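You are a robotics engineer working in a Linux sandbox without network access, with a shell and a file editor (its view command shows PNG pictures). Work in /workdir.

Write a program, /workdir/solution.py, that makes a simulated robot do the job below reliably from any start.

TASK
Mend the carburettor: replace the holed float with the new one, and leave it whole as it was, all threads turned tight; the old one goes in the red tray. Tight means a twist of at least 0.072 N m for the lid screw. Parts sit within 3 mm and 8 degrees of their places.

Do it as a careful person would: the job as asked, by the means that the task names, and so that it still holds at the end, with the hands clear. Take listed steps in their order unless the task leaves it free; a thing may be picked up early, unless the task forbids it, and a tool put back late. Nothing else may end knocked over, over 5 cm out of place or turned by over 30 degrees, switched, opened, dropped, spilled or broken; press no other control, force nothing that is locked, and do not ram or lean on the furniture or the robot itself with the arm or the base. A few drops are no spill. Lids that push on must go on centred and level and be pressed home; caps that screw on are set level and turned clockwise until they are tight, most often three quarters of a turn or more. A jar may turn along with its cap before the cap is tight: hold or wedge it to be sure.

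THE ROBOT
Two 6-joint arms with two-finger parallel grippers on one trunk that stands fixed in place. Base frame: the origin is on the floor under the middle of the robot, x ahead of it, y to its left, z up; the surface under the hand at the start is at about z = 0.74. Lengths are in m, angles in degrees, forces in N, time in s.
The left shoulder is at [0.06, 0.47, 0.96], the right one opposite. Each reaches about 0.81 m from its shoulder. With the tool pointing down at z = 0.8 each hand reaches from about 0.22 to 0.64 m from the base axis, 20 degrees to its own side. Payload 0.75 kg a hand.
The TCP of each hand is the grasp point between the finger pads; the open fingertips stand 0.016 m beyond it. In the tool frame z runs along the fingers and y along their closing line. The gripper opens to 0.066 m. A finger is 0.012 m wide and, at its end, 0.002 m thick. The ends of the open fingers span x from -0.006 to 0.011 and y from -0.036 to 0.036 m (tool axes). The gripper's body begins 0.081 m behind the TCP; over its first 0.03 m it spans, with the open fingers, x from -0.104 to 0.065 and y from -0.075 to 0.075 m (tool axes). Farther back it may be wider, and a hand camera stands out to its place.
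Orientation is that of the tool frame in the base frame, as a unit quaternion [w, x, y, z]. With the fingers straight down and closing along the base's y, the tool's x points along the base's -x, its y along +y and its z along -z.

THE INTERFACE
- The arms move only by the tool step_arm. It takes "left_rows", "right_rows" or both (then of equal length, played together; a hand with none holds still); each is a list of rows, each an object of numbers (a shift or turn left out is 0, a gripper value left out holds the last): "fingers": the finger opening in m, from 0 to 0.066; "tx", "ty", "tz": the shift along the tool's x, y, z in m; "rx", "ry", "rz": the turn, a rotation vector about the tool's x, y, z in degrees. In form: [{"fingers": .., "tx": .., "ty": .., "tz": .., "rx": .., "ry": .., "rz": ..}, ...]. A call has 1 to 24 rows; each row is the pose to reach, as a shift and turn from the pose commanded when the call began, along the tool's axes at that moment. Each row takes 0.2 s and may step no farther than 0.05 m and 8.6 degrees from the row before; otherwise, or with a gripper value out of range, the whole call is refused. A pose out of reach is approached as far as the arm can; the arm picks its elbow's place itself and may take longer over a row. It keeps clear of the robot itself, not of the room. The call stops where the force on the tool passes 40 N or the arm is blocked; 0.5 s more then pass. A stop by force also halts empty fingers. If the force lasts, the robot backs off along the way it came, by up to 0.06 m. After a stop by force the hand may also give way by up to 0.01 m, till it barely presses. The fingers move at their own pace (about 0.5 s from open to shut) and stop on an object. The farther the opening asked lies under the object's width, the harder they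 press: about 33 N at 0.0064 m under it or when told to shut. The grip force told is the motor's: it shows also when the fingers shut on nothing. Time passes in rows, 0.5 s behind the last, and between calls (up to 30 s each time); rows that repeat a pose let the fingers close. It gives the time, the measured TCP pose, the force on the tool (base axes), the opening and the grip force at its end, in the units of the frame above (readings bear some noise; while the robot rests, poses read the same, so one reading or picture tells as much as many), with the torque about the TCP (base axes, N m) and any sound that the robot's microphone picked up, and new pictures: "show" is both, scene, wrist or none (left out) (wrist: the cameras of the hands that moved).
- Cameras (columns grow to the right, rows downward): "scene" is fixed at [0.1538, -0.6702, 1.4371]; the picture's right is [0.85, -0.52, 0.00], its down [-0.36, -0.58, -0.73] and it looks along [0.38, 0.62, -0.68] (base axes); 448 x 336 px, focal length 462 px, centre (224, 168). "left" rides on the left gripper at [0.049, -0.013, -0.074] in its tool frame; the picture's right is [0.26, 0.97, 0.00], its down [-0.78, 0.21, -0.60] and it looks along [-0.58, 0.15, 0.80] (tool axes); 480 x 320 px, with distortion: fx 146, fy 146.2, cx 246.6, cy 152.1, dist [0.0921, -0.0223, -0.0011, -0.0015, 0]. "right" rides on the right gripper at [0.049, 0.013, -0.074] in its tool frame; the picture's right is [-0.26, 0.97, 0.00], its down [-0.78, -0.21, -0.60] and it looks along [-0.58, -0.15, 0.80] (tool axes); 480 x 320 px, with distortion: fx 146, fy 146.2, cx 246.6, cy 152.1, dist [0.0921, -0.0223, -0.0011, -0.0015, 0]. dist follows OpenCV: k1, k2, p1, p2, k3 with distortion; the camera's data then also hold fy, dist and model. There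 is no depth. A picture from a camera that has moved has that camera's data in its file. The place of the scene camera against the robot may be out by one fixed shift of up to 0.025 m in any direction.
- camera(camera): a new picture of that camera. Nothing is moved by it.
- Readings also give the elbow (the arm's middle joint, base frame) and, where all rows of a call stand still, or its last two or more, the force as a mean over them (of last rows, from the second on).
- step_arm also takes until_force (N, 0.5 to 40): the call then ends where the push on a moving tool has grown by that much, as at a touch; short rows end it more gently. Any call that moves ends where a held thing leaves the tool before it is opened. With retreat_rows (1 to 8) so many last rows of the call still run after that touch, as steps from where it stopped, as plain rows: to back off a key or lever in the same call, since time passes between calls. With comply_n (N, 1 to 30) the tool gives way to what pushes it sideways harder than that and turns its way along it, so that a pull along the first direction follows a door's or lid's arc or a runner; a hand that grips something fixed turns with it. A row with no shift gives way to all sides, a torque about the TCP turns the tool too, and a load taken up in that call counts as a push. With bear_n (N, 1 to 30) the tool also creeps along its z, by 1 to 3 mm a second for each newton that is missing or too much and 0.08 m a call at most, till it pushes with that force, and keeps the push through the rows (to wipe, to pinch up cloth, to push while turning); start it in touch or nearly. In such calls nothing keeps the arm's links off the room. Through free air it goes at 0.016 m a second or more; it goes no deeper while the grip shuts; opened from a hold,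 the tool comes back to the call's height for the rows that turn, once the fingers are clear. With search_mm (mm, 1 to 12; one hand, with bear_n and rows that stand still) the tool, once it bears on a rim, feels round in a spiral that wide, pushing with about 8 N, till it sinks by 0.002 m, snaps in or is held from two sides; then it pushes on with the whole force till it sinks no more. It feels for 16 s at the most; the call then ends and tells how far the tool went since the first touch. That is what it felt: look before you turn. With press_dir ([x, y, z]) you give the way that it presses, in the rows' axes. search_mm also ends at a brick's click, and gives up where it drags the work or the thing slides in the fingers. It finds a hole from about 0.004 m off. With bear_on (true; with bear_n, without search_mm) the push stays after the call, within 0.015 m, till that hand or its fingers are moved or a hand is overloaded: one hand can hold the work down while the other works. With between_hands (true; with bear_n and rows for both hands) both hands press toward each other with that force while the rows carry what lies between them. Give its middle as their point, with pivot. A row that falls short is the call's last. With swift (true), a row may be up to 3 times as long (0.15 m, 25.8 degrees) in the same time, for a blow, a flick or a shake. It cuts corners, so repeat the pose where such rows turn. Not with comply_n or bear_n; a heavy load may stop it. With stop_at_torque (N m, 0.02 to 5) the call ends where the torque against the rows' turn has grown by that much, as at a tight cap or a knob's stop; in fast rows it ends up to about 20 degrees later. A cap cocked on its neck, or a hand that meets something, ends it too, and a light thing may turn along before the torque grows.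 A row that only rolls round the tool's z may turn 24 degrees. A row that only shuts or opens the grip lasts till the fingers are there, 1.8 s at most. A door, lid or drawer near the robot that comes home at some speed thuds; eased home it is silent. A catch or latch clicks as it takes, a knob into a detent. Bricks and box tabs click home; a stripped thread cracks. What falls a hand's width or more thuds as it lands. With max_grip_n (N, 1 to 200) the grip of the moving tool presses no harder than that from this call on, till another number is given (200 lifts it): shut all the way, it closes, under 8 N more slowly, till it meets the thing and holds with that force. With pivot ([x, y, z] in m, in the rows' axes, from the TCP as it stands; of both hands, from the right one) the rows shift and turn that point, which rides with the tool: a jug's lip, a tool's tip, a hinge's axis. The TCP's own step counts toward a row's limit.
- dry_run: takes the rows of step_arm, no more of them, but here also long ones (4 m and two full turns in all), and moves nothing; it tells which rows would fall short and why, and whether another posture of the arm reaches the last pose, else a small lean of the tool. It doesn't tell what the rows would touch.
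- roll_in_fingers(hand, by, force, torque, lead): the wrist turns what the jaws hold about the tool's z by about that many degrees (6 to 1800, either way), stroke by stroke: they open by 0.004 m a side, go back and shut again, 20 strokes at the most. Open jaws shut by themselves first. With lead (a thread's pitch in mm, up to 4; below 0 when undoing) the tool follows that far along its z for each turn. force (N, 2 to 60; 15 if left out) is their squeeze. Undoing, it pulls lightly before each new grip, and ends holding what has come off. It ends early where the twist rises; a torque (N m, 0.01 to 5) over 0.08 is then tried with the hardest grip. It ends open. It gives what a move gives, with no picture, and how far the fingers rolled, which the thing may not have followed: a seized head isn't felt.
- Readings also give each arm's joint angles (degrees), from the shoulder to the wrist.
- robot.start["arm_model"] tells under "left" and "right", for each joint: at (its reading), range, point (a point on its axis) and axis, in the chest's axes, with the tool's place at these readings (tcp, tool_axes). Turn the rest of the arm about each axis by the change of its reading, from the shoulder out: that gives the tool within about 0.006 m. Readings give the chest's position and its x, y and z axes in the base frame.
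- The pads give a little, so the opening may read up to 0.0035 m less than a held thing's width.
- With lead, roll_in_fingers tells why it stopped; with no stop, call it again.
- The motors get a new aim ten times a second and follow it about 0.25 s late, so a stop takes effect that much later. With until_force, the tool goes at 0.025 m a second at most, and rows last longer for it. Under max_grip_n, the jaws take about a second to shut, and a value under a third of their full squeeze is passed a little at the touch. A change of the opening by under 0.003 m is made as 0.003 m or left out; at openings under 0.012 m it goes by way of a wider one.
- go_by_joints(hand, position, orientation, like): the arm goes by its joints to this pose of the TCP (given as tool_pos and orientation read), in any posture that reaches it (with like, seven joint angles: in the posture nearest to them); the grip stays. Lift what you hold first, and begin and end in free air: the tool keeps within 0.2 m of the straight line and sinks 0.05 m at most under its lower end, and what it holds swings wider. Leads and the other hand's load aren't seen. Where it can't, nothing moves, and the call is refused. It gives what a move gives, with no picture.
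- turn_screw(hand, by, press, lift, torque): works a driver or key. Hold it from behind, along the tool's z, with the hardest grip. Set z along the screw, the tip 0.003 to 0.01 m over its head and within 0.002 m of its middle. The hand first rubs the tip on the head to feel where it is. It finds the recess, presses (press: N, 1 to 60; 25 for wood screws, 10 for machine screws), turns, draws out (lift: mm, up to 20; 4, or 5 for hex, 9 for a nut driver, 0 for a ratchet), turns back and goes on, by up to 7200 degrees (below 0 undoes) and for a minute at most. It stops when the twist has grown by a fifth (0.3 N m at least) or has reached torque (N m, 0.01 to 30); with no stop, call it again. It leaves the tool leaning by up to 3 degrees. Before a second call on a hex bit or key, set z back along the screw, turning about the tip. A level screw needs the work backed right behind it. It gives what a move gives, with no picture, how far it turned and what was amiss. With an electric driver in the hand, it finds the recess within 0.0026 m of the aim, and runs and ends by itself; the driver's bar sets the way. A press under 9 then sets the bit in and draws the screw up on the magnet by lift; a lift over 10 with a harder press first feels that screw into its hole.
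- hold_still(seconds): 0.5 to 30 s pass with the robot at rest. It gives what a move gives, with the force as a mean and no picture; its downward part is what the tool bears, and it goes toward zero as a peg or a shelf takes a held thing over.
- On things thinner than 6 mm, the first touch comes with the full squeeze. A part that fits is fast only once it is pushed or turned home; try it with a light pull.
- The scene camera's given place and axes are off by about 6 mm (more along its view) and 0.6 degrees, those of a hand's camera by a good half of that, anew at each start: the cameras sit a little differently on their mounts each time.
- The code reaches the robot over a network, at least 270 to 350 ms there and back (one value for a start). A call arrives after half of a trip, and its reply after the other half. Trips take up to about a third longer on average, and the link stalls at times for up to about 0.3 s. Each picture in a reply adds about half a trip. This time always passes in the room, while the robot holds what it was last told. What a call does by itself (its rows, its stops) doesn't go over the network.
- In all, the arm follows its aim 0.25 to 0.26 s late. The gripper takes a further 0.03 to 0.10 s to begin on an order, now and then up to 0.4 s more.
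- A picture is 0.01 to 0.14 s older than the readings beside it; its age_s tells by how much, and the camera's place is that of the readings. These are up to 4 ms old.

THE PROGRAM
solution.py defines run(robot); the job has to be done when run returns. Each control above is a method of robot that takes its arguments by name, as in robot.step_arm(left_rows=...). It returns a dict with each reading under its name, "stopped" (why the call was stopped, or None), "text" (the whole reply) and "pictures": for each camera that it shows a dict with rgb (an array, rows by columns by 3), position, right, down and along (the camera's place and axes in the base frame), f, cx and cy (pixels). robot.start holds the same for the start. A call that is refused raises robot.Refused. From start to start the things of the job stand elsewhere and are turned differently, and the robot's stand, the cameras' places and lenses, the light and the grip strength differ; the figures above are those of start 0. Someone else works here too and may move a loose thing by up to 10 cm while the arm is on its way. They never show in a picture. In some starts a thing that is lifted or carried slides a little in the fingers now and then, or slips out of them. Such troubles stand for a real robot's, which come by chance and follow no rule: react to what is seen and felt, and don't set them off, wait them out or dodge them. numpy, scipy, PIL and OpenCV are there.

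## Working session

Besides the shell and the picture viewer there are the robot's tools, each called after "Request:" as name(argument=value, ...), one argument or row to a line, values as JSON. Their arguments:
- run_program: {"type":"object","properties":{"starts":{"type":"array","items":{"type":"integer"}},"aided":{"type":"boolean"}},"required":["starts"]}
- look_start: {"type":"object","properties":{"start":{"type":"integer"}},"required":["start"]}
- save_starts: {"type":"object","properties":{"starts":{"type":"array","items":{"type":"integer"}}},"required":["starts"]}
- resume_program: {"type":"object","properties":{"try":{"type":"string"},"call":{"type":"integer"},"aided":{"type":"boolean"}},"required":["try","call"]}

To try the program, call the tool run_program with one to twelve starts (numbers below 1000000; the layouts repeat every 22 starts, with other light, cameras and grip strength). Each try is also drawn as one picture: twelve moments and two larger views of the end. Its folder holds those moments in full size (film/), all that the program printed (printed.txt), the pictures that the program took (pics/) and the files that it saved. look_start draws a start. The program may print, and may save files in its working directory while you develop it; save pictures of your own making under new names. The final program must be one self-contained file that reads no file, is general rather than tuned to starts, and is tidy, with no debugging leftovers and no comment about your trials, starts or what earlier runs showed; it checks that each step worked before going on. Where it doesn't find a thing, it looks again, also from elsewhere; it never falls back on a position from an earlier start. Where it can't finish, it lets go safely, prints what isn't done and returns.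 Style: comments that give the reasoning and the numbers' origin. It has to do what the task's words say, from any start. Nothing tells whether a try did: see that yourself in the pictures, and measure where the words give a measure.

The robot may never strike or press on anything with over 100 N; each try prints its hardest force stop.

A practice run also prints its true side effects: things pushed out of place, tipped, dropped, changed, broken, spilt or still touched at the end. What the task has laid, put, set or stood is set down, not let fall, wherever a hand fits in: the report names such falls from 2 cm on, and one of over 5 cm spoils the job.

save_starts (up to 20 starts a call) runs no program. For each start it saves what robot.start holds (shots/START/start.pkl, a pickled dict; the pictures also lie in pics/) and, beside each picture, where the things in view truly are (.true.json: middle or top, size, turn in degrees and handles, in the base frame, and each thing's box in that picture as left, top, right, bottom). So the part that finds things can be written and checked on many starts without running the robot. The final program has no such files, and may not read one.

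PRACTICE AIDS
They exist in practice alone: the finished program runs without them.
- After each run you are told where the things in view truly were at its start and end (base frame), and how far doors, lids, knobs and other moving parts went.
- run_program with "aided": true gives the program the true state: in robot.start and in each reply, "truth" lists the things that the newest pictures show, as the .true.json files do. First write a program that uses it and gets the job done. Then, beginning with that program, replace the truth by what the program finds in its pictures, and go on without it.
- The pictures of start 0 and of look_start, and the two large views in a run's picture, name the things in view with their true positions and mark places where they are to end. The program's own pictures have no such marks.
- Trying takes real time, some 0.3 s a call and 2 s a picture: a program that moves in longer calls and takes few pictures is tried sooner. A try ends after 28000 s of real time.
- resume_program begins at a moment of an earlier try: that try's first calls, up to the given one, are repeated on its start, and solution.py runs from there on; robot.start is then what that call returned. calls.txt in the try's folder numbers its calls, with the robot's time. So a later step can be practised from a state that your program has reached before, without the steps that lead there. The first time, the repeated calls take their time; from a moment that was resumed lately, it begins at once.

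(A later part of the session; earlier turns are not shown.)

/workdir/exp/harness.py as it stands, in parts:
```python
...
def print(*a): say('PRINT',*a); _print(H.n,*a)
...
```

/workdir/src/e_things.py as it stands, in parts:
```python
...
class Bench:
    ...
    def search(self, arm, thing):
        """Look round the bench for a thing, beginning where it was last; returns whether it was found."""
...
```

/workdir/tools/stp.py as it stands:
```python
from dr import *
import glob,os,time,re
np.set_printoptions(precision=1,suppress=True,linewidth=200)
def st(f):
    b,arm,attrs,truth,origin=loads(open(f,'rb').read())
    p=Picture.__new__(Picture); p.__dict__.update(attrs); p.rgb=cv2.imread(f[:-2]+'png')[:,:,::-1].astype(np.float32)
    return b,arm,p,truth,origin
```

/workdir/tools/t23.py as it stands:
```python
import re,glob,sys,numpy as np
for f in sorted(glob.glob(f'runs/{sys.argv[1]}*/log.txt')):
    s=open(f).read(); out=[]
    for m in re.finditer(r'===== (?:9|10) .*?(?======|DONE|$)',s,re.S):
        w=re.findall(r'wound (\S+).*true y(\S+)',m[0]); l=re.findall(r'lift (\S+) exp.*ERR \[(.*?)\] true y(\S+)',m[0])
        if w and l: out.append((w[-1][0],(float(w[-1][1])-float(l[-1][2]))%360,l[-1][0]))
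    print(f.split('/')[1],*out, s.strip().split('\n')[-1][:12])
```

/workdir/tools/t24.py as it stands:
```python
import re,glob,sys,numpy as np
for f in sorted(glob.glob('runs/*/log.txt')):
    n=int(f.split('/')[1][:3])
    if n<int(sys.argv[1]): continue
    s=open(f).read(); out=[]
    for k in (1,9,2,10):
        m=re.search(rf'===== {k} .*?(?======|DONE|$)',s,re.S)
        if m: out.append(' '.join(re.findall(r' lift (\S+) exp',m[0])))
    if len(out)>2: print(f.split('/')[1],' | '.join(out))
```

Request:
run_program(
  starts=[112,125,126,127,128,129,132,133,134,135,136,137],
  aided=true,
)

```text
start 112: the program ran to its end; ended at 1499 s after 607 calls; force stops 0; side effects: none; picture: runs/097_start112/film.png
truly, at the start (base frame, m): new float middle [0.559, 0.199, 0.766], turned 70.0 degrees; float chamber lid middle [0.483, 0.06, 0.821], turned -90.0 degrees; red tray top [0.344, 0.134, 0.744], turned 107.0 degrees; cross screwdriver middle [0.376, -0.065, 0.755], turned 58.0 degrees; finned head middle [0.398, -0.3, 0.755], turned -90.0 degrees; red tray middle [0.344, 0.134, 0.751], turned -73.0 degrees; new barrel middle [0.556, -0.315, 0.778], turned -90.0 degrees; brass washer middle [0.378, -0.41, 0.757], turned -90.0 degrees; head nut middle [0.326, -0.41, 0.754], turned -90.0 degrees; screw block middle [0.638, 0.016, 0.746], turned -97.0 degrees; new piston middle [0.483, -0.425, 0.762], turned -90.0 degrees; brass washer middle [0.378, -0.457, 0.757], turned -90.0 degrees; head nut middle [0.326, -0.457, 0.754], turned -90.0 degrees
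truly, at the end (base frame, m): float chamber lid middle [0.483, 0.06, 0.821], turned -89.0 degrees; lid screw middle [0.483, 0.091, 0.806], turned 130.0 degrees; lid screw middle [0.483, 0.029, 0.806], turned -80.0 degrees; holed float middle [0.342, 0.133, 0.77], turned -96.0 degrees; red tray top [0.344, 0.134, 0.744], turned 107.0 degrees; head nut middle [0.326, -0.41, 0.754], turned -90.0 degrees; head nut middle [0.326, -0.457, 0.754], turned -90.0 degrees; brass washer middle [0.378, -0.41, 0.757], turned -90.0 degrees; head nut middle [0.326, -0.504, 0.754], turned -90.0 degrees; finned head middle [0.398, -0.3, 0.755], turned -90.0 degrees; head nut middle [0.326, -0.551, 0.754], turned -90.0 degrees; small parts board middle [0.353, -0.535, 0.751], turned -90.0 degrees; new piston middle [0.483, -0.425, 0.762], turned -90.0 degrees; piston pin middle [0.326, -0.62, 0.756], turned 23.0 degrees; needle bearing middle [0.378, -0.599, 0.759], turned 90.0 degrees; red tray middle [0.344, 0.134, 0.751], turned -73.0 degrees
603 DONE

start 125: the program ran to its end; ended at 1492 s after 593 calls; force stops 0; side effects: none; picture: runs/097_start125/film.png
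truly, at the start (base frame, m): new float middle [0.531, 0.012, 0.766], turned 96.0 degrees; float chamber lid middle [0.483, -0.19, 0.821], turned -90.0 degrees; red tray top [0.414, -0.041, 0.744], turned -149.0 degrees; cross screwdriver middle [0.422, -0.351, 0.755], turned 54.0 degrees; screw block middle [0.535, -0.324, 0.746], turned -96.0 degrees; red tray middle [0.414, -0.041, 0.751], turned 31.0 degrees; finned head middle [0.398, -0.55, 0.755], turned -90.0 degrees; carburettor leaflet middle [0.693, -0.199, 0.873], turned -86.0 degrees; new barrel middle [0.556, -0.565, 0.778], turned -90.0 degrees
truly, at the end (base frame, m): new float middle [0.484, -0.19, 0.795], turned 45.0 degrees; float chamber lid middle [0.483, -0.19, 0.821], turned -91.0 degrees; holed float middle [0.415, -0.039, 0.77], turned -72.0 degrees; red tray top [0.414, -0.041, 0.744], turned -149.0 degrees; cross screwdriver middle [0.422, -0.351, 0.755], turned 54.0 degrees; finned head middle [0.398, -0.55, 0.755], turned -90.0 degrees; head nut middle [0.326, -0.66, 0.754], turned -90.0 degrees; brass washer middle [0.378, -0.66, 0.757], turned -90.0 degrees; screw block middle [0.536, -0.324, 0.746], turned -96.0 degrees; head nut middle [0.326, -0.707, 0.754], turned -90.0 degrees; brass washer middle [0.378, -0.707, 0.757], turned -90.0 degrees; new barrel middle [0.556, -0.565, 0.778], turned -90.0 degrees
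589 DONE

start 126: the program ran to its end; ended at 1419 s after 612 calls; force stops 0; side effects: none; picture: runs/097_start126/film.png
truly, at the start (base frame, m): new float middle [0.548, 0.018, 0.766], turned -157.0 degrees; float chamber lid middle [0.483, -0.14, 0.821], turned -90.0 degrees; red tray top [0.389, -0.006, 0.744], turned -1.0 degrees; red tray middle [0.389, -0.006, 0.751], turned 179.0 degrees; cross screwdriver middle [0.365, -0.177, 0.755], turned 61.0 degrees; screw block middle [0.505, -0.255, 0.746], turned -81.0 degrees; finned head middle [0.398, -0.5, 0.755], turned -90.0 degrees; carburettor leaflet middle [0.734, -0.154, 0.873], turned -95.0 degrees
truly, at the end (base frame, m): new float middle [0.484, -0.139, 0.795], turned 171.0 degrees; float chamber lid middle [0.483, -0.14, 0.821], turned -90.0 degrees; holed float middle [0.388, -0.001, 0.77], turned -77.0 degrees; red tray top [0.389, -0.006, 0.744], turned -1.0 degrees; finned head middle [0.398, -0.5, 0.755], turned -90.0 degrees; cross screwdriver middle [0.365, -0.177, 0.755], turned 61.0 degrees; head nut middle [0.326, -0.61, 0.754], turned -90.0 degrees; brass washer middle [0.378, -0.61, 0.757], turned -90.0 degrees; head nut middle [0.326, -0.657, 0.754], turned -90.0 degrees; screw block middle [0.505, -0.253, 0.746], turned -82.0 degrees; brass washer middle [0.378, -0.657, 0.757], turned -90.0 degrees; new barrel middle [0.556, -0.515, 0.778], turned -90.0 degrees; head nut middle [0.326, -0.704, 0.754], turned -90.0 degrees
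208 !! None stopped in row 5 (right hand): the held thing left the tool; the commanded pose is now the measured one
208 Trying again: the lid slipped out of the fingers.
299 Trying again: the new float was not where it had been.
608 DONE

start 127: the program ran to its end; ended at 2168 s after 783 calls; force stops 0; side effects: none; picture: runs/097_start127/film.png
truly, at the start (base frame, m): new float middle [0.53, 0.008, 0.766], turned 40.0 degrees; float chamber lid middle [0.483, -0.14, 0.821], turned -90.0 degrees; red tray top [0.365, -0.055, 0.744], turned -109.0 degrees; red tray middle [0.365, -0.055, 0.751], turned 71.0 degrees; cross screwdriver middle [0.35, -0.277, 0.755], turned 64.0 degrees; screw block middle [0.487, -0.254, 0.746], turned -111.0 degrees; finned head middle [0.398, -0.5, 0.755], turned -90.0 degrees; new barrel middle [0.556, -0.515, 0.778], turned -90.0 degrees; brass washer middle [0.378, -0.61, 0.757], turned -90.0 degrees
truly, at the end (base frame, m): new float middle [0.485, -0.14, 0.795], turned -8.0 degrees; float chamber lid middle [0.483, -0.14, 0.821], turned -91.0 degrees; holed float middle [0.366, -0.054, 0.77], turned -78.0 degrees; red tray top [0.366, -0.055, 0.744], turned -109.0 degrees; cross screwdriver middle [0.35, -0.277, 0.755], turned 64.0 degrees; finned head middle [0.398, -0.5, 0.755], turned -90.0 degrees; head nut middle [0.326, -0.61, 0.754], turned -90.0 degrees; brass washer middle [0.378, -0.61, 0.757], turned -90.0 degrees; screw block middle [0.487, -0.254, 0.746], turned -110.0 degrees; head nut middle [0.326, -0.657, 0.754], turned -90.0 degrees; brass washer middle [0.378, -0.657, 0.757], turned -90.0 degrees; new barrel middle [0.556, -0.515, 0.778], turned -90.0 degrees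; new piston middle [0.483, -0.625, 0.762], turned -90.0 degrees; head nut middle [0.326, -0.704, 0.754], turned -90.0 degrees; brass washer middle [0.378, -0.704, 0.757], turned -90.0 degrees; red tray middle [0.366, -0.055, 0.751], turned 71.0 degrees
779 DONE

start 128: the program ran to its end; ended at 1450 s after 565 calls; force stops 0; side effects: none; picture: runs/097_start128/film.png
truly, at the start (base frame, m): new float middle [0.464, 0.064, 0.766], turned 105.0 degrees; float chamber lid middle [0.433, -0.09, 0.821], turned -90.0 degrees; red tray top [0.338, 0.015, 0.744], turned 152.0 degrees; cross screwdriver middle [0.343, -0.245, 0.755], turned 41.0 degrees; red tray middle [0.338, 0.015, 0.751], turned -28.0 degrees; screw block middle [0.562, -0.177, 0.746], turned -90.0 degrees; finned head middle [0.348, -0.45, 0.755], turned -90.0 degrees
truly, at the end (base frame, m): new float middle [0.434, -0.089, 0.795], turned 101.0 degrees; float chamber lid middle [0.433, -0.09, 0.821], turned -91.0 degrees; lid screw middle [0.433, -0.059, 0.806], turned -131.0 degrees; holed float middle [0.338, 0.016, 0.77], turned -75.0 degrees; red tray top [0.338, 0.015, 0.744], turned 152.0 degrees; finned head middle [0.348, -0.45, 0.755], turned -90.0 degrees; cross screwdriver middle [0.343, -0.245, 0.755], turned 41.0 degrees; head nut middle [0.276, -0.56, 0.754], turned -90.0 degrees; brass washer middle [0.328, -0.56, 0.757], turned -90.0 degrees; head nut middle [0.276, -0.607, 0.754], turned -90.0 degrees; brass washer middle [0.328, -0.607, 0.757], turned -90.0 degrees; new barrel middle [0.506, -0.465, 0.778], turned -90.0 degrees; new piston middle [0.433, -0.575, 0.762], turned -90.0 degrees; head nut middle [0.276, -0.654, 0.754],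 turned -90.0 degrees; brass washer middle [0.328, -0.654, 0.757], turned -90.0 degrees; small parts board middle [0.303, -0.685, 0.751], turned -90.0 degrees
224 Trying again: the new float has been moved.
561 DONE

start 129: the program ran to its end; ended at 1528 s after 624 calls; force stops 1, the hardest at 40 N; side effects: none; picture: runs/097_start129/film.png
truly, at the start (base frame, m): new float middle [0.476, 0.184, 0.766], turned -13.0 degrees; float chamber lid middle [0.433, 0.01, 0.821], turned -90.0 degrees; red tray top [0.36, 0.15, 0.744], turned 68.0 degrees; cross screwdriver middle [0.343, -0.144, 0.755], turned 34.0 degrees; red tray middle [0.36, 0.15, 0.751], turned -112.0 degrees; screw block middle [0.492, -0.152, 0.746], turned -118.0 degrees; finned head middle [0.348, -0.35, 0.755], turned -90.0 degrees
truly, at the end (base frame, m): float chamber lid middle [0.433, 0.01, 0.821], turned -91.0 degrees; lid screw middle [0.433, 0.041, 0.806], turned -100.0 degrees; lid screw middle [0.433, -0.021, 0.806], turned -129.0 degrees; holed float middle [0.359, 0.147, 0.77], turned -88.0 degrees; head nut middle [0.276, -0.46, 0.754], turned -90.0 degrees; brass washer middle [0.328, -0.46, 0.757], turned -90.0 degrees; finned head middle [0.348, -0.35, 0.755], turned -90.0 degrees; head nut middle [0.276, -0.507, 0.754], turned -90.0 degrees; brass washer middle [0.328, -0.507, 0.757], turned -90.0 degrees; head nut middle [0.276, -0.554, 0.754], turned -90.0 degrees; brass washer middle [0.328, -0.554, 0.757], turned -90.0 degrees; new piston middle [0.433, -0.475, 0.762], turned -90.0 degrees; head nut middle [0.276, -0.601, 0.754], turned -90.0 degrees; small parts board middle [0.303, -0.585, 0.751], turned -90.0 degrees; brass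 washer middle [0.328, -0.601, 0.757], turned -90.0 degrees; new barrel middle [0.506, -0.365, 0.778], turned -90.0 degrees
418 !! None stopped in row 1 (right hand): the force on the tool passed its limit at 40 N (the readings are from after the stop); the commanded pose is now the measured one
564 !! None stopped in row 7 (left hand): the held thing left the tool; the commanded pose is now the measured one
620 DONE

start 132: the program ran to its end; ended at 1385 s after 610 calls; force stops 0; side effects: none; picture: runs/097_start132/film.png
truly, at the start (base frame, m): new float middle [0.333, -0.094, 0.766], turned -22.0 degrees; float chamber lid middle [0.433, -0.14, 0.821], turned -90.0 degrees; lid screw middle [0.433, -0.109, 0.806], turned -90.0 degrees; lid screw middle [0.433, -0.171, 0.806], turned -90.0 degrees; red tray top [0.479, 0.006, 0.744], turned -81.0 degrees; red tray middle [0.479, 0.006, 0.751], turned 99.0 degrees; cross screwdriver middle [0.312, -0.281, 0.755], turned 67.0 degrees; screw block middle [0.494, -0.257, 0.746], turned -110.0 degrees; finned head middle [0.348, -0.5, 0.755], turned -90.0 degrees; carburettor leaflet middle [0.652, -0.155, 0.873], turned -89.0 degrees; new barrel middle [0.506, -0.515, 0.778], turned -90.0 degrees
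truly, at the end (base frame, m): new float middle [0.434, -0.14, 0.795], turned -34.0 degrees; float chamber lid middle [0.433, -0.14, 0.821], turned -91.0 degrees; lid screw middle [0.433, -0.109, 0.806], turned -60.0 degrees; lid screw middle [0.433, -0.171, 0.806], turned 62.0 degrees; holed float middle [0.483, 0.007, 0.77], turned -83.0 degrees; red tray top [0.479, 0.006, 0.744], turned -81.0 degrees; cross screwdriver middle [0.312, -0.281, 0.755], turned 67.0 degrees; finned head middle [0.348, -0.5, 0.755], turned -90.0 degrees; head nut middle [0.276, -0.61, 0.754], turned -90.0 degrees; brass washer middle [0.328, -0.61, 0.757], turned -90.0 degrees; head nut middle [0.276, -0.657, 0.754], turned -90.0 degrees; new barrel middle [0.506, -0.515, 0.778], turned -90.0 degrees; brass washer middle [0.328, -0.657, 0.757], turned -90.0 degrees; screw block middle [0.495, -0.256, 0.746], turned -110.0 degrees; head nut middle [0.276, -0.704, 0.754], turned -90.0 degrees; brass washer middle [0.328, -0.704, 0.757], turned -90.0 degrees
606 DONE

start 133: the program ran to its end; ended at 1410 s after 595 calls; force stops 0; side effects: none; picture: runs/097_start133/film.png
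truly, at the start (base frame, m): new float middle [0.557, 0.128, 0.766], turned -132.0 degrees; float chamber lid middle [0.483, -0.09, 0.821], turned -90.0 degrees; red tray top [0.468, 0.036, 0.744], turned 7.0 degrees; cross screwdriver middle [0.407, -0.251, 0.755], turned 80.0 degrees; red tray middle [0.468, 0.036, 0.751], turned -173.0 degrees; screw block middle [0.483, -0.251, 0.746], turned -81.0 degrees; finned head middle [0.398, -0.45, 0.755], turned -90.0 degrees; new barrel middle [0.556, -0.465, 0.778], turned -90.0 degrees; brass washer middle [0.378, -0.56, 0.757], turned -90.0 degrees; head nut middle [0.326, -0.56, 0.754], turned -90.0 degrees; carburettor leaflet middle [0.752, -0.12, 0.873], turned -74.0 degrees
truly, at the end (base frame, m): new float middle [0.484, -0.089, 0.795], turned -172.0 degrees; float chamber lid middle [0.483, -0.09, 0.821], turned -91.0 degrees; holed float middle [0.47, 0.036, 0.77], turned -80.0 degrees; red tray top [0.468, 0.036, 0.744], turned 7.0 degrees; finned head middle [0.398, -0.45, 0.755], turned -90.0 degrees; cross screwdriver middle [0.407, -0.251, 0.755], turned 80.0 degrees; head nut middle [0.326, -0.56, 0.754], turned -90.0 degrees; brass washer middle [0.378, -0.56, 0.757], turned -90.0 degrees; head nut middle [0.326, -0.607, 0.754], turned -90.0 degrees; brass washer middle [0.378, -0.607, 0.757], turned -90.0 degrees; screw block middle [0.484, -0.251, 0.746], turned -80.0 degrees; head nut middle [0.326, -0.654, 0.754], turned -90.0 degrees; brass washer middle [0.378, -0.654, 0.757], turned -90.0 degrees; new barrel middle [0.556, -0.465, 0.778], turned -90.0 degrees; head nut middle [0.326, -0.701, 0.754], turned -90.0 degrees; small parts board middle [0.353, -0.685, 0.751], turned -90.0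 degrees
591 DONE

start 134: the program ran to its end; ended at 1510 s after 606 calls; force stops 0; side effects: none; picture: runs/097_start134/film.png
truly, at the start (base frame, m): new float middle [0.559, 0.199, 0.766], turned 70.0 degrees; float chamber lid middle [0.483, 0.06, 0.821], turned -90.0 degrees; lid screw middle [0.483, 0.029, 0.806], turned -90.0 degrees; red tray top [0.344, 0.134, 0.744], turned 107.0 degrees; cross screwdriver middle [0.376, -0.065, 0.755], turned 58.0 degrees; finned head middle [0.398, -0.3, 0.755], turned -90.0 degrees; red tray middle [0.344, 0.134, 0.751], turned -73.0 degrees; new barrel middle [0.556, -0.315, 0.778], turned -90.0 degrees; brass washer middle [0.378, -0.41, 0.757], turned -90.0 degrees; screw block middle [0.638, 0.016, 0.746], turned -97.0 degrees; head nut middle [0.326, -0.41, 0.754], turned -90.0 degrees
truly, at the end (base frame, m): float chamber lid middle [0.483, 0.06, 0.821], turned -91.0 degrees; lid screw middle [0.483, 0.091, 0.806], turned 0.0 degrees; lid screw middle [0.483, 0.029, 0.806], turned 179.0 degrees; holed float middle [0.344, 0.132, 0.77], turned -96.0 degrees; red tray top [0.344, 0.134, 0.744], turned 107.0 degrees; head nut middle [0.326, -0.41, 0.754], turned -90.0 degrees; head nut middle [0.326, -0.457, 0.754], turned -90.0 degrees; brass washer middle [0.378, -0.41, 0.757], turned -90.0 degrees; head nut middle [0.326, -0.504, 0.754], turned -90.0 degrees; finned head middle [0.398, -0.3, 0.755], turned -90.0 degrees; head nut middle [0.326, -0.551, 0.754], turned -90.0 degrees; small parts board middle [0.353, -0.535, 0.751], turned -90.0 degrees; new piston middle [0.483, -0.425, 0.762], turned -90.0 degrees; piston pin middle [0.326, -0.62, 0.756], turned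 23.0 degrees; needle bearing middle [0.378, -0.599, 0.759], turned 90.0 degrees; red tray middle [0.344, 0.134, 0.751], turned -73.0 degrees
602 DONE

start 135: the program ran to its end; ended at 1361 s after 564 calls; force stops 0; side effects: none; picture: runs/097_start135/film.png
truly, at the start (base frame, m): new float middle [0.51, 0.106, 0.766], turned 136.0 degrees; float chamber lid middle [0.433, -0.04, 0.821], turned -90.0 degrees; red tray top [0.378, 0.084, 0.744], turned -126.0 degrees; red tray middle [0.378, 0.084, 0.751], turned 54.0 degrees; cross screwdriver middle [0.326, -0.198, 0.755], turned 76.0 degrees; screw block middle [0.455, -0.192, 0.746], turned -90.0 degrees; finned head middle [0.348, -0.4, 0.755], turned -90.0 degrees; carburettor leaflet middle [0.684, -0.105, 0.873], turned -89.0 degrees; new barrel middle [0.506, -0.415, 0.778], turned -90.0 degrees
truly, at the end (base frame, m): new float middle [0.434, -0.04, 0.795], turned 121.0 degrees; float chamber lid middle [0.433, -0.04, 0.821], turned -90.0 degrees; lid screw middle [0.433, -0.009, 0.806], turned -178.0 degrees; lid screw middle [0.433, -0.071, 0.806], turned 15.0 degrees; holed float middle [0.382, 0.084, 0.77], turned -78.0 degrees; red tray top [0.378, 0.084, 0.744], turned -126.0 degrees; finned head middle [0.348, -0.4, 0.755], turned -90.0 degrees; head nut middle [0.276, -0.51, 0.754], turned -90.0 degrees; brass washer middle [0.328, -0.51, 0.757], turned -90.0 degrees; head nut middle [0.276, -0.557, 0.754], turned -90.0 degrees; cross screwdriver middle [0.326, -0.198, 0.755], turned 76.0 degrees; brass washer middle [0.328, -0.557, 0.757], turned -90.0 degrees; head nut middle [0.276, -0.604, 0.754], turned -90.0 degrees; brass washer middle [0.328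, -0.604, 0.757], turned -90.0 degrees; new barrel middle [0.506, -0.415, 0.778], turned -90.0 degrees; small parts board middle [0.303, -0.635, 0.751], turned -90.0 degrees
560 DONE

start 136: the program ran to its end; ended at 1309 s after 534 calls; force stops 0; side effects: none; picture: runs/097_start136/film.png
truly, at the start (base frame, m): new float middle [0.483, -0.064, 0.766], turned -107.0 degrees; float chamber lid middle [0.483, -0.19, 0.821], turned -90.0 degrees; red tray top [0.344, -0.039, 0.744], turned 70.0 degrees; red tray middle [0.344, -0.039, 0.751], turned -110.0 degrees; cross screwdriver middle [0.358, -0.304, 0.755], turned 51.0 degrees
truly, at the end (base frame, m): new float middle [0.483, -0.19, 0.795], turned -119.0 degrees; float chamber lid middle [0.483, -0.19, 0.821], turned -92.0 degrees; holed float middle [0.348, -0.037, 0.77], turned -67.0 degrees; red tray top [0.344, -0.039, 0.744], turned 70.0 degrees; cross screwdriver middle [0.358, -0.304, 0.755], turned 51.0 degrees; finned head middle [0.398, -0.55, 0.755], turned -90.0 degrees; head nut middle [0.326, -0.66, 0.754], turned -90.0 degrees; screw block middle [0.547, -0.359, 0.746], turned -103.0 degrees; brass washer middle [0.378, -0.66, 0.757], turned -90.0 degrees; head nut middle [0.326, -0.707, 0.754], turned -90.0 degrees; new barrel middle [0.556, -0.565, 0.778], turned -90.0 degrees; brass washer middle [0.378, -0.707, 0.757], turned -90.0 degrees; red tray middle [0.344, -0.039, 0.751], turned -110.0 degrees
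530 DONE

start 137: the program ran to its end; ended at 1327 s after 557 calls; force stops 0; side effects: none; picture: runs/097_start137/film.png
truly, at the start (base frame, m): new float middle [0.546, -0.057, 0.766], turned -163.0 degrees; float chamber lid middle [0.533, -0.19, 0.821], turned -90.0 degrees; red tray top [0.409, -0.036, 0.744], turned 84.0 degrees; red tray middle [0.409, -0.036, 0.751], turned -96.0 degrees; cross screwdriver middle [0.428, -0.334, 0.755], turned 59.0 degrees; screw block middle [0.572, -0.328, 0.746], turned -108.0 degrees; finned head middle [0.448, -0.55, 0.755], turned -90.0 degrees; new barrel middle [0.606, -0.565, 0.778], turned -90.0 degrees; carburettor leaflet middle [0.78, -0.244, 0.873], turned -109.0 degrees; brass washer middle [0.428, -0.66, 0.757], turned -90.0 degrees; head nut middle [0.376, -0.66, 0.754], turned -90.0 degrees
truly, at the end (base frame, m): new float middle [0.534, -0.19, 0.795], turned -172.0 degrees; float chamber lid middle [0.533, -0.19, 0.821], turned -91.0 degrees; holed float middle [0.414, -0.028, 0.77], turned -69.0 degrees; red tray top [0.409, -0.036, 0.744], turned 84.0 degrees; cross screwdriver middle [0.428, -0.334, 0.755], turned 59.0 degrees; finned head middle [0.448, -0.55, 0.755], turned -90.0 degrees; head nut middle [0.376, -0.66, 0.754], turned -90.0 degrees; screw block middle [0.573, -0.327, 0.746], turned -107.0 degrees; head nut middle [0.376, -0.707, 0.754], turned -90.0 degrees
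553 DONE
```

```bash
cd /workdir; awk '$1>=395 && $1<=440' runs/097_start129/log.txt; awk '$1>=540' runs/097_start129/log.txt; sed -n '415,421p' runs/097_start129/calls.txt | cut -c1-400; ./py tools/t24.py 97; ./py tools/t23.py 097; cat tools/t25.py
```

```text
 415    908     wound 31.6 right screw est [  0.  -31.   66.3] y0 t0 ERR [0.  0.  0.3] true y-103 t0
 418    918  !! None stopped in row 1 (right hand): the force on the tool passed its limit at 40 N (the readings are from after the stop); the commanded pose is now the measured one
 418    918  sw False 88 [ 2.6 -1.3  2.9] 0.6 0.0138
 423    938  sw False 88 [2.9 0.9 2.4] 0.8 0.0141
 424    940  sw False 0 [2.5 0.5 2.4] 0.4 0.0138
 428    946  look r [ -3.3 -27.7  99.2] yaw 90 lean 3.1 100/102 True corr [-0.4  0.3  0.2] 0.1
 428    946  lift -0.6 expected 0.0 right screw est [  0.  -31.   65.7] y0 t0 ERR [ 0.   0.  -0.3] true y-106 t0
 429    949  down to z 70.8 off [-1.8 -0.1  0.8] fz 0.5 elbow 36
 429    949  lowered -1.2
 438    985  sw False 88 [2.1 1.9 6.4] 0.9 0.0135
 542   1266  look l [ -0.6  27.9 101.2] yaw -90 lean 2.8 120/131 True corr [-0.  -0.2  0.1] 0.2
 542   1266  lift -0.6 expected 0.3 left screw est [ 0.  31.  65.7] y0 t0 ERR [ 0.   0.  -0.3] true y-83 t0
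 542   1266  > wind left left screw -1 12
 543   1269   down to z 70.7 off [ 0.5 -0.2  2.8] fz -0.1 elbow 48
 543   1269   lowered 0.8
 544   1271   sw False 44 [-2.1  1.9  1.9] 0.7 0.0138
 551   1290   sw False 88 [-2.4 -1.   1.7] 0.5 0.0141
 562   1319   sw False 88 [-1.9 -2.2  3.1] 1.0 0.0147
 564   1324   !! None stopped in row 7 (left hand): the held thing left the tool; the commanded pose is now the measured one
 568   1331   look l [-1.3 29.5 99.4] yaw -91 lean 2.3 114/126 True corr [-0.1 -0.1  0.1] 0.1
 568   1331   lift -0.2 expected 0.0 left screw est [ 0.  31.  66.1] y0 t0 ERR [0.  0.  0.1] true y-86 t0
 569   1334   down to z 70.7 off [ 0.4 -0.3  1.3] fz 0.6 elbow 48
 569   1334   lowered -0.7
 578   1355     wound 31.5 left screw est [ 0.  31.  66.3] y0 t0 ERR [0.  0.  0.3] true y-88 t0
 597   1442  sw False 87 [-1.6 -4.   5.9] 1.0 0.0138
 598   1443  sw False 0 [-2.7  1.4  2. ] 0.5 0.0138
 602   1450  look l [ -1.2  28.  101.8] yaw -90 lean 2.7 107/128 True corr [-0.  0.  0.] 0.2
 602   1450  lift -0.2 expected 0.0 left screw est [ 0.  31.  66.1] y0 t0 ERR [0.  0.  0.1] true y-96 t0
 603   1453  down to z 70.7 off [ 0.  -1.2  2.4] fz -0.2 elbow 47
 603   1453  lowered 0.4
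 604   1455  sw False 44 [-2.2  1.5  2. ] 0.6 0.0138
 620   1516  look l [ -1.   27.8 102.6] yaw -91 lean 2.7 118/127 True corr [-0.  -0.1 -0.1] 0.1
 620   1516  lift -0.6 expected 0.2 left screw est [ 0.  31.  65.7] y0 t0 ERR [ 0.   0.  -0.3] true y-100 t0
 620   1516     sw open 65 ok 56 xy [1.4 2.6] z [1.7 2.  2.7 5.9] tilt [0.5 1.3]
 620   1516     sw shut 56 ok 24 xy [2.7 5.1] z [1.6 2.  2.2 3. ] tilt [0.9 1.2]
 620   1516  DONE
 620   1516  > free_hand
 622   1521  > park left
415 908.8 s camera
416 911.5 s step_arm
417 917.4 s step_arm
418 918.5 s step_arm
419 920.9 s step_arm
420 926.8 s step_arm
421 929.4 s step_arm
097_start112 1.2 1.4 3.6 | 5.2 1.6 1.6 | 0.2 1.6 | 4.0 1.4 1.8 0.0 0.2 0.2 0.0 0.4
097_start125 -0.4 2.2 | 3.6 0.4 -0.4 -0.6 | 0.4 2.2 | 4.4 0.6 0.4
097_start126 -0.2 2.0 | 3.2 -0.2 -0.4 | 0.6 1.6 | 3.6 1.4 0.6 0.0
097_start127 0.0 2.0 | 3.2 0.4 -0.2 | 0.4 1.2 1.2 3.6 | 4.2 1.2 0.8 0.0
097_start128 -0.6 1.0 | 4.2 0.0 -0.6 | -0.4 1.6 | 3.6 2.4 0.6 0.4 0.0
097_start129 -0.6 1.8 | 3.8 0.0 -0.6 -0.6 | -1.4 -0.8 0.6 | 4.0 -0.2 0.2 -0.2 -0.6 -0.2 -0.2 -0.6
097_start132 -0.6 0.4 1.4 2.6 3.8 | 3.6 -0.2 -0.6 | -0.2 0.2 2.2 | 3.6 0.4 0.0
097_start133 -1.0 1.0 | 3.0 -0.8 -1.2 | 0.4 1.0 3.6 | 3.4 0.8 0.2
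097_start134 1.0 1.6 3.0 | 4.2 2.0 1.6 1.6 | -0.6 -0.8 1.8 | 3.6 0.2 0.0 -0.6 -0.4 0.0 0.0
097_start135 -0.8 1.8 | 3.2 0.0 -0.2 -1.0 | 0.8 2.2 | 4.2 1.0 0.6
097_start136 -0.2 1.8 | 3.6 -0.4 -0.4 | 0.0 1.8 | 4.8 1.6 0.2 -0.2
097_start137 -0.4 1.4 | 3.6 0.0 0.0 | 0.2 0.8 2.0 | 4.2 1.2 0.4 0.6
097_start112 ('33.0', 7.0, '1.6') ('33.1', 8.0, '0.4')  605   1492 
097_start125 ('30.9', 9.0, '-0.6') ('30.7', 13.0, '0.4')  591   1485 
097_start126 ('33.1', 6.0, '-0.4') ('32.6', 7.0, '0.0')  610   1412 
097_start127 ('20.5', 12.0, '-0.2') ('20.3', 7.0, '0.0')  781   2162 
097_start128 ('33.3', 7.0, '-0.6') ('33.4', 8.0, '0.0')  563   1444 
097_start129 ('31.6', 27.0, '-0.6') ('31.5', 12.0, '-0.6')  622   1521 
097_start132 ('33.1', 7.0, '-0.6') ('32.6', 10.0, '0.0')  608   1379 
097_start133 ('33.5', 7.0, '-1.2') ('33.0', 9.0, '0.2')  593   1404 
097_start134 ('32.8', 8.0, '1.6') ('32.5', 10.0, '0.0')  604   1503 
097_start135 ('32.8', 18.0, '-1.0') ('32.7', 11.0, '0.6')  562   1354 
097_start136 ('33.3', 8.0, '-0.4') ('32.9', 10.0, '-0.2')  532   1302 
097_start137 ('32.8', 6.0, '0.0') ('32.6', 6.0, '0.6')  555   1321 
from stp import *
import sys
D=drives(sys.argv[1])
for d in D:
    if int(sys.argv[2])<=d['n']<=int(sys.argv[3]):
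        print(d['n'],'j',d['j'],'plan',d['path'][-1],'gone',d['gone'],'lead0',d['lead'],'droop',d['droop'],len(d['path']),'cmd-read',(d['cmd']-d['read'])[:3,3]*1000,round(angle_of(inverse(d['cmd'])@d['read']),1))
```

```bash
cd /workdir && ./py tools/t25.py 097_start129 412 424
```

```text
412 j [ 50.9  61.3  34.4  -2.7  85.8 -79.3] plan [ 0.   0.   0.  -0.4 -0.6 88. ] gone [ 0.1  0.   0.  -0.6 -0.7 87.9] lead0 [ 0.2  1.1  1.1  0.4  0.2 -0.4] droop [-0.1 -0.7  1.2  0.1 -1.  -0.2] 7 cmd-read [-2.4  0.9  8.1] 0.9
413 j [51.  61.3 34.4 -3.3 85.1  8.6] plan [  0.   -0.1   0.1   1.    0.7 -88.2] gone [ -0.1  -0.7   1.2   0.8   0.2 -87.9] lead0 [ 0.2  0.9  1.6  0.2 -0.4  0.4] droop [-0.1 -0.7  1.2  0.1 -1.  -0.2] 8 cmd-read [-3.3  2.2  9.3] 1.2
414 j [ 50.9  60.6  35.6  -2.5  85.3 -79.3] plan [ 0.   0.1 -0.1 -0.3 -1.  88. ] gone [ 0.   0.3 -0.6 -0.6 -1.1 87.5] lead0 [ 0.3  1.2  0.6  0.3  0.3 -0.5] droop [-0.1 -0.7  1.2  0.1 -1.  -0.2] 7 cmd-read [-2.5  1.8  7.3] 1.0
416 j [50.9 60.9 35.  -3.1 84.2  8.2] plan [  0.    0.    0.    1.    1.2 -87.8] gone [  0.   -0.1   0.2   0.9   0.9 -87.4] lead0 [ 0.2  1.3  0.9  0.2 -0.1  0.9] droop [-0.1 -0.7  1.2  0.1 -1.  -0.2] 8 cmd-read [-3.1  1.3  8.1] 1.1
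417 j [ 50.9  60.8  35.2  -2.2  85.1 -79.2] plan [ 0.   0.1 -0.2 -0.7 -0.4 88.1] gone [ 0.   0.8 -1.4 -0.8  0.  87.7] lead0 [ 0.3  1.5  0.3  0.2  0.6 -0.7] droop [-0.1 -0.7  1.2  0.1 -1.  -0.2] 24 cmd-read [-2.9  1.2  7.6] 0.8
418 j [50.9 61.6 33.8 -3.  85.1  8.5] plan [  0.   -0.2   0.4   1.    0.9 -88.2] gone [-0.3  0.  -0.2  0.2  0.6  0. ] lead0 [ 0.3  0.8  1.8 -0.  -0.6  0.7] droop [-0.1 -0.7  1.2  0.1 -1.  -0.2] 8 cmd-read [ 3.5  4.1 25.4] 2.8
419 j [50.6 61.6 33.6 -2.8 85.7  8.5] plan [  0.   -0.4   0.8   1.6   0.3 -88.5] gone [  0.3  -1.1   2.3   1.1  -0.5 -88.3] lead0 [ 0.  0. -0. -0.  0.  0.] droop [-0.1 -0.7  1.2  0.1 -1.  -0.2] 8 cmd-read [-3.4  3.3 13.6] 1.4
420 j [ 50.9  60.5  35.9  -1.7  85.2 -79.8] plan [ 0.   0.4 -0.8 -1.1 -0.6 88.1] gone [ 0.1  0.4 -0.8 -1.6 -1.  88.2] lead0 [ 0.3  1.1  0.1  0.5  0.7 -0.5] droop [-0.1 -0.7  1.2  0.1 -1.  -0.2] 24 cmd-read [-2.6  1.9  6.7] 0.9
421 j [51.  60.9 35.1 -3.3 84.2  8.4] plan [  0.    0.    0.    1.    1.1 -88. ] gone [  0.   -0.2   0.5   0.5   0.4 -87.6] lead0 [0.2 1.5 0.5 0.5 0.2 0.2] droop [-0.1 -0.7  1.2  0.1 -1.  -0.2] 8 cmd-read [-3.1  1.2  8.4] 1.1
422 j [ 51.   60.7  35.6  -2.8  84.6 -79.2] plan [ 0.   0.1 -0.2 -0.5 -0.1 88.1] gone [ 0.1  0.1 -0.3 -0.9 -0.3 87.8] lead0 [ 0.1  1.4  0.4  0.5  0.6 -0.6] droop [-0.1 -0.7  1.2  0.1 -1.  -0.2] 24 cmd-read [-1.   1.2  8.1] 0.9
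423 j [51.1 60.8 35.3 -3.7 84.3  8.6] plan [  0.    0.2  -0.4   1.    1.2 -88. ] gone [  0.    0.    0.    0.6   0.2 -87.5] lead0 [0.  1.6 0.1 0.4 0.4 0.5] droop [-0.1 -0.7  1.2  0.1 -1.  -0.2] 8 cmd-read [-2.6  0.1  4. ] 1.0
424 j [ 51.1  60.8  35.3  -3.1  84.5 -78.9] plan [ 0.   0.1 -0.3  0.4  0.9 -0.4] gone [ 0.   0.2 -0.4  0.   0.4 -0.4] lead0 [ 0.   2.   0.1  0.6  0.8 -0.7] droop [-0.1 -0.7  1.2  0.1 -1.  -0.2] 5 cmd-read [-2.6  0.   2.1] 0.7
```

```bash
cd /workdir && cat tools/t23.py; for r in 076 088 093 096 097; do ./py tools/t23.py $r; done; ls exp; ls runs | tail -120 | tr '\n' ' '
```

```text
import re,glob,sys,numpy as np
for f in sorted(glob.glob(f'runs/{sys.argv[1]}*/log.txt')):
    s=open(f).read(); out=[]
    for m in re.finditer(r'===== (?:9|10) .*?(?======|DONE|$)',s,re.S):
        w=re.findall(r'wound (\S+).*true y(\S+)',m[0]); l=re.findall(r'lift (\S+) exp.*ERR \[(.*?)\] true y(\S+)',m[0])
        if w and l: out.append((w[-1][0],(float(w[-1][1])-float(l[-1][2]))%360,l[-1][0]))
    print(f.split('/')[1],*out, s.strip().split('\n')[-1][:12])
076_start1  351    746 
076_start10 ('31.3', 7.0, '-1.0') ('31.2', 4.0, '0.0')  564   1380 
076_start16 ('33.6', 4.0, '-1.0') ('33.5', 3.0, '0.0')  527   1253 
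076_start2 ('22.8', 13.0, '0.0') ('22.9', 15.0, '-0.8')  674   1874 
076_start3 ('33.5', 5.0, '-1.0') ('32.9', 2.0, '0.2')  538   1261 
076_start32 ('32.9', 7.0, '-0.8') ('33.1', 9.0, '0.2')  559   1330 
076_start41  377    826 
076_start8 ('30.2', 13.0, '-0.6') ('30.2', 9.0, '0.2')  561   1416 
088_start100 ('29.1', 9.0, '-0.8') ('28.9', 5.0, '0.4')  677   1642 
088_start101 ('25.7', 10.0, '-0.8') ('26.1', 9.0, '0.0')  597   1513 
088_start102 ('27.7', 25.0, '-0.6') ('28.3', 17.0, '0.0')  596   1565 
088_start103 ('33.4', 11.0, '-0.8') ('33.5', 6.0, '1.0')  497   1114 
088_start105 ('32.6', 7.0, '-1.4') ('32.8', 4.0, '0.0')  548   1294 
088_start88 ('33.0', 5.0, '-0.4') ('33.3', 4.0, '-0.2')  516   1212 
088_start92 ('32.7', 5.0, '-0.2') ('32.6', 4.0, '0.6')  529   1191 
088_start93 ('26.6', 12.0, '-1.2') ('25.7', 13.0, '0.2')  605   1502 
088_start94 ('21.3', 11.0, '-0.2') ('21.5', 10.0, '-0.2')  666   1796 
088_start95 ('27.3', 8.0, '-1.4') ('26.7', 7.0, '0.0')  679   1702 
088_start97 ('32.8', 7.0, '-1.2') ('33.0', 7.0, '0.0')  521   1183 
088_start99 ('26.0', 10.0, '-0.4') ('26.0', 7.0, '0.4')  585   1485 
093_start104 ('32.4', 10.0, '-1.2') ('32.9', 8.0, '-0.4')  611   1426 
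093_start106 ('26.6', 11.0, '-0.8') ('26.6', 13.0, '0.4')  626   1769 
093_start107 ('32.7', 17.0, '-0.4') ('32.7', 10.0, '0.0')  560   1374 
093_start111 ('21.2', 7.0, '-0.2') ('20.9', 4.0, '0.0')  818   2268 
093_start113  284    623 
093_start117 ('32.8', 6.0, '-0.6') ('32.6', 6.0, '0.0')  579   1375 
093_start122  259    628 
093_start89 ('30.4', 30.0, '-1.2') ('30.1', 18.0, '-0.6')  703   1739 
093_start90 ('26.4', 13.0, '1.0') ('25.9', 18.0, '-0.8')  722   1992 
093_start91 ('33.2', 18.0, '-1.2') ('32.9', 8.0, '0.0')  550   1303 
093_start96 ('21.0', 14.0, '-0.6') ('20.9', 17.0, '0.6')  767   2252 
093_start98 ('24.1', 12.0, '-0.4') ('24.0', 7.0, '0.2')  703   1997 
096_start100 ('28.9', 9.0, '-0.4') ('28.9', 6.0, '0.6')  679   1767 
096_start110 ('33.0', 8.0, '-1.6') ('32.8', 4.0, '-0.2')  504   1201 
096_start112  558   1296 
096_start113 ('32.8', 7.0, '-0.8') ('33.1', 9.0, '-0.8')  590   1364 
096_start114 ('32.8', 19.0, '-0.2') ('33.2', 11.0, '1.0')  546   1290 
096_start115 ('26.9', 36.0, '-1.2') ('27.0', 21.0, '0.2')  597   1564 
096_start116 ('32.6', 7.0, '0.0') ('33.4', 6.0, '-0.4')  541   1307 
096_start119 ('32.0', 9.0, '-0.8') ('32.3', 12.0, '0.2')  631   1486 
096_start121 ('33.5', 20.0, '-1.0') ('32.9', 11.0, '0.4')  542   1287 
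096_start122 ('33.1', 5.0, '-0.4') ('32.6', 5.0, '0.0')  561   1426 
096_start123 ('32.9', 6.0, '-0.4') ('32.7', 5.0, '0.2')  526   1269 
096_start124 ('33.2', 9.0, '-0.4') ('32.8', 10.0, '0.2')  611   1547 
097_start112 ('33.0', 7.0, '1.6') ('33.1', 8.0, '0.4')  605   1492 
097_start125 ('30.9', 9.0, '-0.6') ('30.7', 13.0, '0.4')  591   1485 
097_start126 ('33.1', 6.0, '-0.4') ('32.6', 7.0, '0.0')  610   1412 
097_start127 ('20.5', 12.0, '-0.2') ('20.3', 7.0, '0.0')  781   2162 
097_start128 ('33.3', 7.0, '-0.6') ('33.4', 8.0, '0.0')  563   1444 
097_start129 ('31.6', 27.0, '-0.6') ('31.5', 12.0, '-0.6')  622   1521 
097_start132 ('33.1', 7.0, '-0.6') ('32.6', 10.0, '0.0')  608   1379 
097_start133 ('33.5', 7.0, '-1.2') ('33.0', 9.0, '0.2')  593   1404 
097_start134 ('32.8', 8.0, '1.6') ('32.5', 10.0, '0.0')  604   1503 
097_start135 ('32.8', 18.0, '-1.0') ('32.7', 11.0, '0.6')  562   1354 
097_start136 ('33.3', 8.0, '-0.4') ('32.9', 10.0, '-0.2')  532   1302 
097_start137 ('32.8', 6.0, '0.0') ('32.6', 6.0, '0.6')  555   1321 
bear.py
cyc.py
dbg.py
drop.py
e1.py
e10.py
e11.py
e12.py
e13.py
e14.py
e15.py
e16.py
e17.py
e18.py
e19.py
e2.py
e20.py
e21.py
e22.py
e22base.py
e23.py
e24.py
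e25.py
e26.py
e27.py
e28.py
e29.py
e3.py
e30.py
e31.py
e32.py
e33.py
e4.py
e5.py
e6.py
e7.py
e8.py
e9.py
harness.py
harness_052.py
harness_053.py
ik.py
lib.py
lidx.py
n1.py
n2.py
n3.py
n4.py
n5.py
peek.py
pk.py
ring.py
sb.py
sd.py
strn.py
vdrive.py
054_start19 054_start2 054_start9 055_start1 055_start19 055_start2 055_start9 056_start10 056_start11 056_start13 056_start14 056_start16 056_start3 056_start5 056_start8 057_start3 058_start3 058_start4 058_start5 058_start6 059_start26 059_start4 060_start3 061_start3 062_start4 063_start3 064_start4 065_start26 065_start4 066_start26 066_start4 067_start3 068_start2 068_start29 068_start3 068_start32 068_start36 068_start41 068_start5 068_start8 069_start3 070_start3 071_start41 072_start2 073_start2 074_start2 075_start2 076_start1 076_start10 076_start16 076_start2 076_start3 076_start32 076_start41 076_start8 077_start1 078_start1 079_start1 080_start1 081_start1 082_start1 083_start1 084_start1 085_start1 086_start2 087_start2 088_start100 088_start101 088_start102 088_start103 088_start105 088_start88 088_start92 088_start93 088_start94 088_start95 088_start97 088_start99 089_start1 090_start1 091_start1 092_start1 093_start104 093_start106 093_start107 093_start111 093_start113 093_start117 093_start122 093_start89 093_start90 093_start91 093_start96 093_start98 094_start90 095_start90 096_start100 096_start110 096_start112 096_start113 096_start114 096_start115 096_start116 096_start119 096_start121 096_start122 096_start123 096_start124 097_start112 097_start125 097_start126 097_start127 097_start128 097_start129 097_start132 097_start133 097_start134 097_start135 097_start136 097_start137 
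```

```bash
cd /workdir && cat > tools/t26.py <<'E'
import re,glob,sys,numpy as np
rows=[]
for f in sorted(glob.glob('runs/*/log.txt')):
    n=int(f.split('/')[1][:3])
    if n<int(sys.argv[1]): continue
    s=open(f).read()
    for kp,kt,name in ((8,9,'R'),(7,10,'L')):
        p=re.search(rf'===== {kp} .*?(?======|DONE|$)',s,re.S); t=re.search(rf'===== {kt} .*?(?======|DONE|$)',s,re.S)
        if not p or not t: continue
        h=re.findall(r'hold .*true y(\S+)',p[0]); l=re.findall(r' lift .*true y(\S+)',p[0])
        w=re.findall(r'wound (\S+).*true y(\S+)',t[0]); e=re.findall(r' lift .*true y(\S+)',t[0])
        if h and l and w and e:
            W=lambda a:(a+180)%360-180
            h,l,g,w,e=float(h[-1]),float(l[-1]),float(w[-1][0]),float(w[-1][1]),float(e[-1])
            rows.append((g,f.split('/')[1],name,W(h-l),W(h-w),W(h-e)))
for r in sorted(rows): print(*r)
E
./py tools/t26.py 76; grep -l "torque" exp/*.py tools/*.py
```

```text
20.3 097_start127 L 13.0 0.0 7.0
20.5 097_start127 R 5.0 -12.0 0.0
20.9 093_start111 L 35.0 -5.0 -1.0
20.9 093_start96 L 27.0 4.0 21.0
21.0 093_start96 R 30.0 -4.0 10.0
21.2 093_start111 R 28.0 -9.0 -2.0
21.3 088_start94 R 1.0 -10.0 1.0
21.5 088_start94 L 1.0 -11.0 -1.0
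22.8 076_start2 R 12.0 22.0 35.0
22.9 076_start2 L -1.0 -1.0 14.0
24.0 093_start98 L 31.0 -2.0 5.0
24.1 093_start98 R 32.0 -6.0 6.0
25.7 088_start101 R 3.0 -5.0 5.0
25.7 088_start93 L 2.0 5.0 18.0
25.9 093_start90 L 32.0 0.0 18.0
26.0 088_start99 L -2.0 -4.0 3.0
26.0 088_start99 R 1.0 -6.0 4.0
26.1 088_start101 L 0.0 -10.0 -1.0
26.4 093_start90 R 47.0 -3.0 10.0
26.6 088_start93 R 0.0 -7.0 5.0
26.6 093_start106 L 34.0 1.0 14.0
26.6 093_start106 R 24.0 -5.0 6.0
26.7 088_start95 L 6.0 1.0 8.0
26.9 096_start115 R 10.0 -5.0 31.0
27.0 096_start115 L 12.0 2.0 23.0
27.3 088_start95 R 1.0 -7.0 1.0
27.7 088_start102 R 0.0 -3.0 22.0
28.3 088_start102 L 1.0 3.0 20.0
28.9 088_start100 L -4.0 -5.0 0.0
28.9 096_start100 L 19.0 5.0 11.0
28.9 096_start100 R 13.0 -3.0 6.0
29.1 088_start100 R 2.0 -6.0 3.0
30.1 093_start89 L 28.0 9.0 27.0
30.2 076_start8 L -1.0 14.0 23.0
30.2 076_start8 R 0.0 -6.0 7.0
30.4 093_start89 R 33.0 3.0 33.0
30.7 097_start125 L 10.0 8.0 21.0
30.9 097_start125 R 9.0 0.0 9.0
31.2 076_start10 L 2.0 3.0 7.0
31.3 076_start10 R -1.0 -5.0 2.0
31.5 097_start129 L 1.0 12.0 24.0
31.6 097_start129 R 12.0 -1.0 26.0
32.0 096_start119 R 13.0 2.0 11.0
32.3 096_start119 L 8.0 10.0 22.0
32.4 093_start104 R 42.0 9.0 19.0
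32.5 097_start134 L 8.0 14.0 24.0
32.6 088_start105 R 3.0 0.0 7.0
32.6 088_start92 L 0.0 8.0 12.0
32.6 093_start117 L 28.0 3.0 9.0
32.6 096_start116 R 11.0 -2.0 5.0
32.6 096_start122 L 10.0 2.0 7.0
32.6 097_start126 L 10.0 3.0 10.0
32.6 097_start132 L 10.0 1.0 11.0
32.6 097_start137 L 7.0 -8.0 -2.0
32.7 088_start92 R 17.0 1.0 6.0
32.7 093_start107 L 31.0 9.0 19.0
32.7 093_start107 R 31.0 5.0 22.0
32.7 096_start123 L 9.0 -11.0 -6.0
32.7 097_start135 L 11.0 10.0 21.0
32.8 088_start105 L 5.0 5.0 9.0
32.8 088_start97 R -1.0 -2.0 5.0
32.8 093_start117 R 30.0 -4.0 2.0
32.8 096_start110 L 9.0 0.0 4.0
32.8 096_start113 R 13.0 -1.0 6.0
32.8 096_start114 R 9.0 23.0 42.0
32.8 096_start124 L 8.0 12.0 22.0
32.8 097_start134 R 3.0 -1.0 7.0
32.8 097_start135 R 11.0 17.0 35.0
32.8 097_start137 R 5.0 -3.0 3.0
32.9 076_start3 L 0.0 3.0 5.0
32.9 076_start32 R 1.0 2.0 9.0
32.9 093_start104 L 31.0 -1.0 7.0
32.9 093_start91 L 32.0 14.0 22.0
32.9 096_start121 L 11.0 12.0 23.0
32.9 096_start123 R 10.0 -4.0 2.0
32.9 097_start136 L 10.0 10.0 20.0
33.0 088_start88 R -1.0 -4.0 1.0
33.0 088_start97 L -2.0 10.0 17.0
33.0 096_start110 R 10.0 -4.0 4.0
33.0 097_start112 R 6.0 -2.0 5.0
33.0 097_start133 L 11.0 2.0 11.0
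33.1 076_start32 L 2.0 4.0 13.0
33.1 096_start113 L 10.0 0.0 9.0
33.1 096_start122 R 7.0 -2.0 3.0
33.1 097_start112 L 5.0 11.0 19.0
33.1 097_start126 R 12.0 -1.0 5.0
33.1 097_start132 R 9.0 -3.0 4.0
33.2 093_start91 R 26.0 -3.0 15.0
33.2 096_start114 L 13.0 13.0 24.0
33.2 096_start124 R 10.0 -2.0 7.0
33.3 088_start88 L -1.0 1.0 5.0
33.3 097_start128 R 7.0 -3.0 4.0
33.3 097_start136 R 10.0 -1.0 7.0
33.4 088_start103 R 3.0 5.0 16.0
33.4 096_start116 L 9.0 2.0 8.0
33.4 097_start128 L 9.0 4.0 12.0
33.5 076_start16 L 0.0 -2.0 1.0
33.5 076_start3 R 1.0 -3.0 2.0
33.5 088_start103 L 0.0 7.0 13.0
33.5 096_start121 R 11.0 2.0 22.0
33.5 097_start133 R -8.0 -18.0 -11.0
33.6 076_start16 R 0.0 -5.0 -1.0
exp/e10.py
exp/e11.py
exp/e18.py
exp/e20.py
exp/e25.py
exp/e28.py
exp/e31.py
exp/e33.py
exp/e5.py
exp/e6.py
exp/e7.py
exp/e8.py
exp/e9.py
exp/ik.py
exp/n4.py
```

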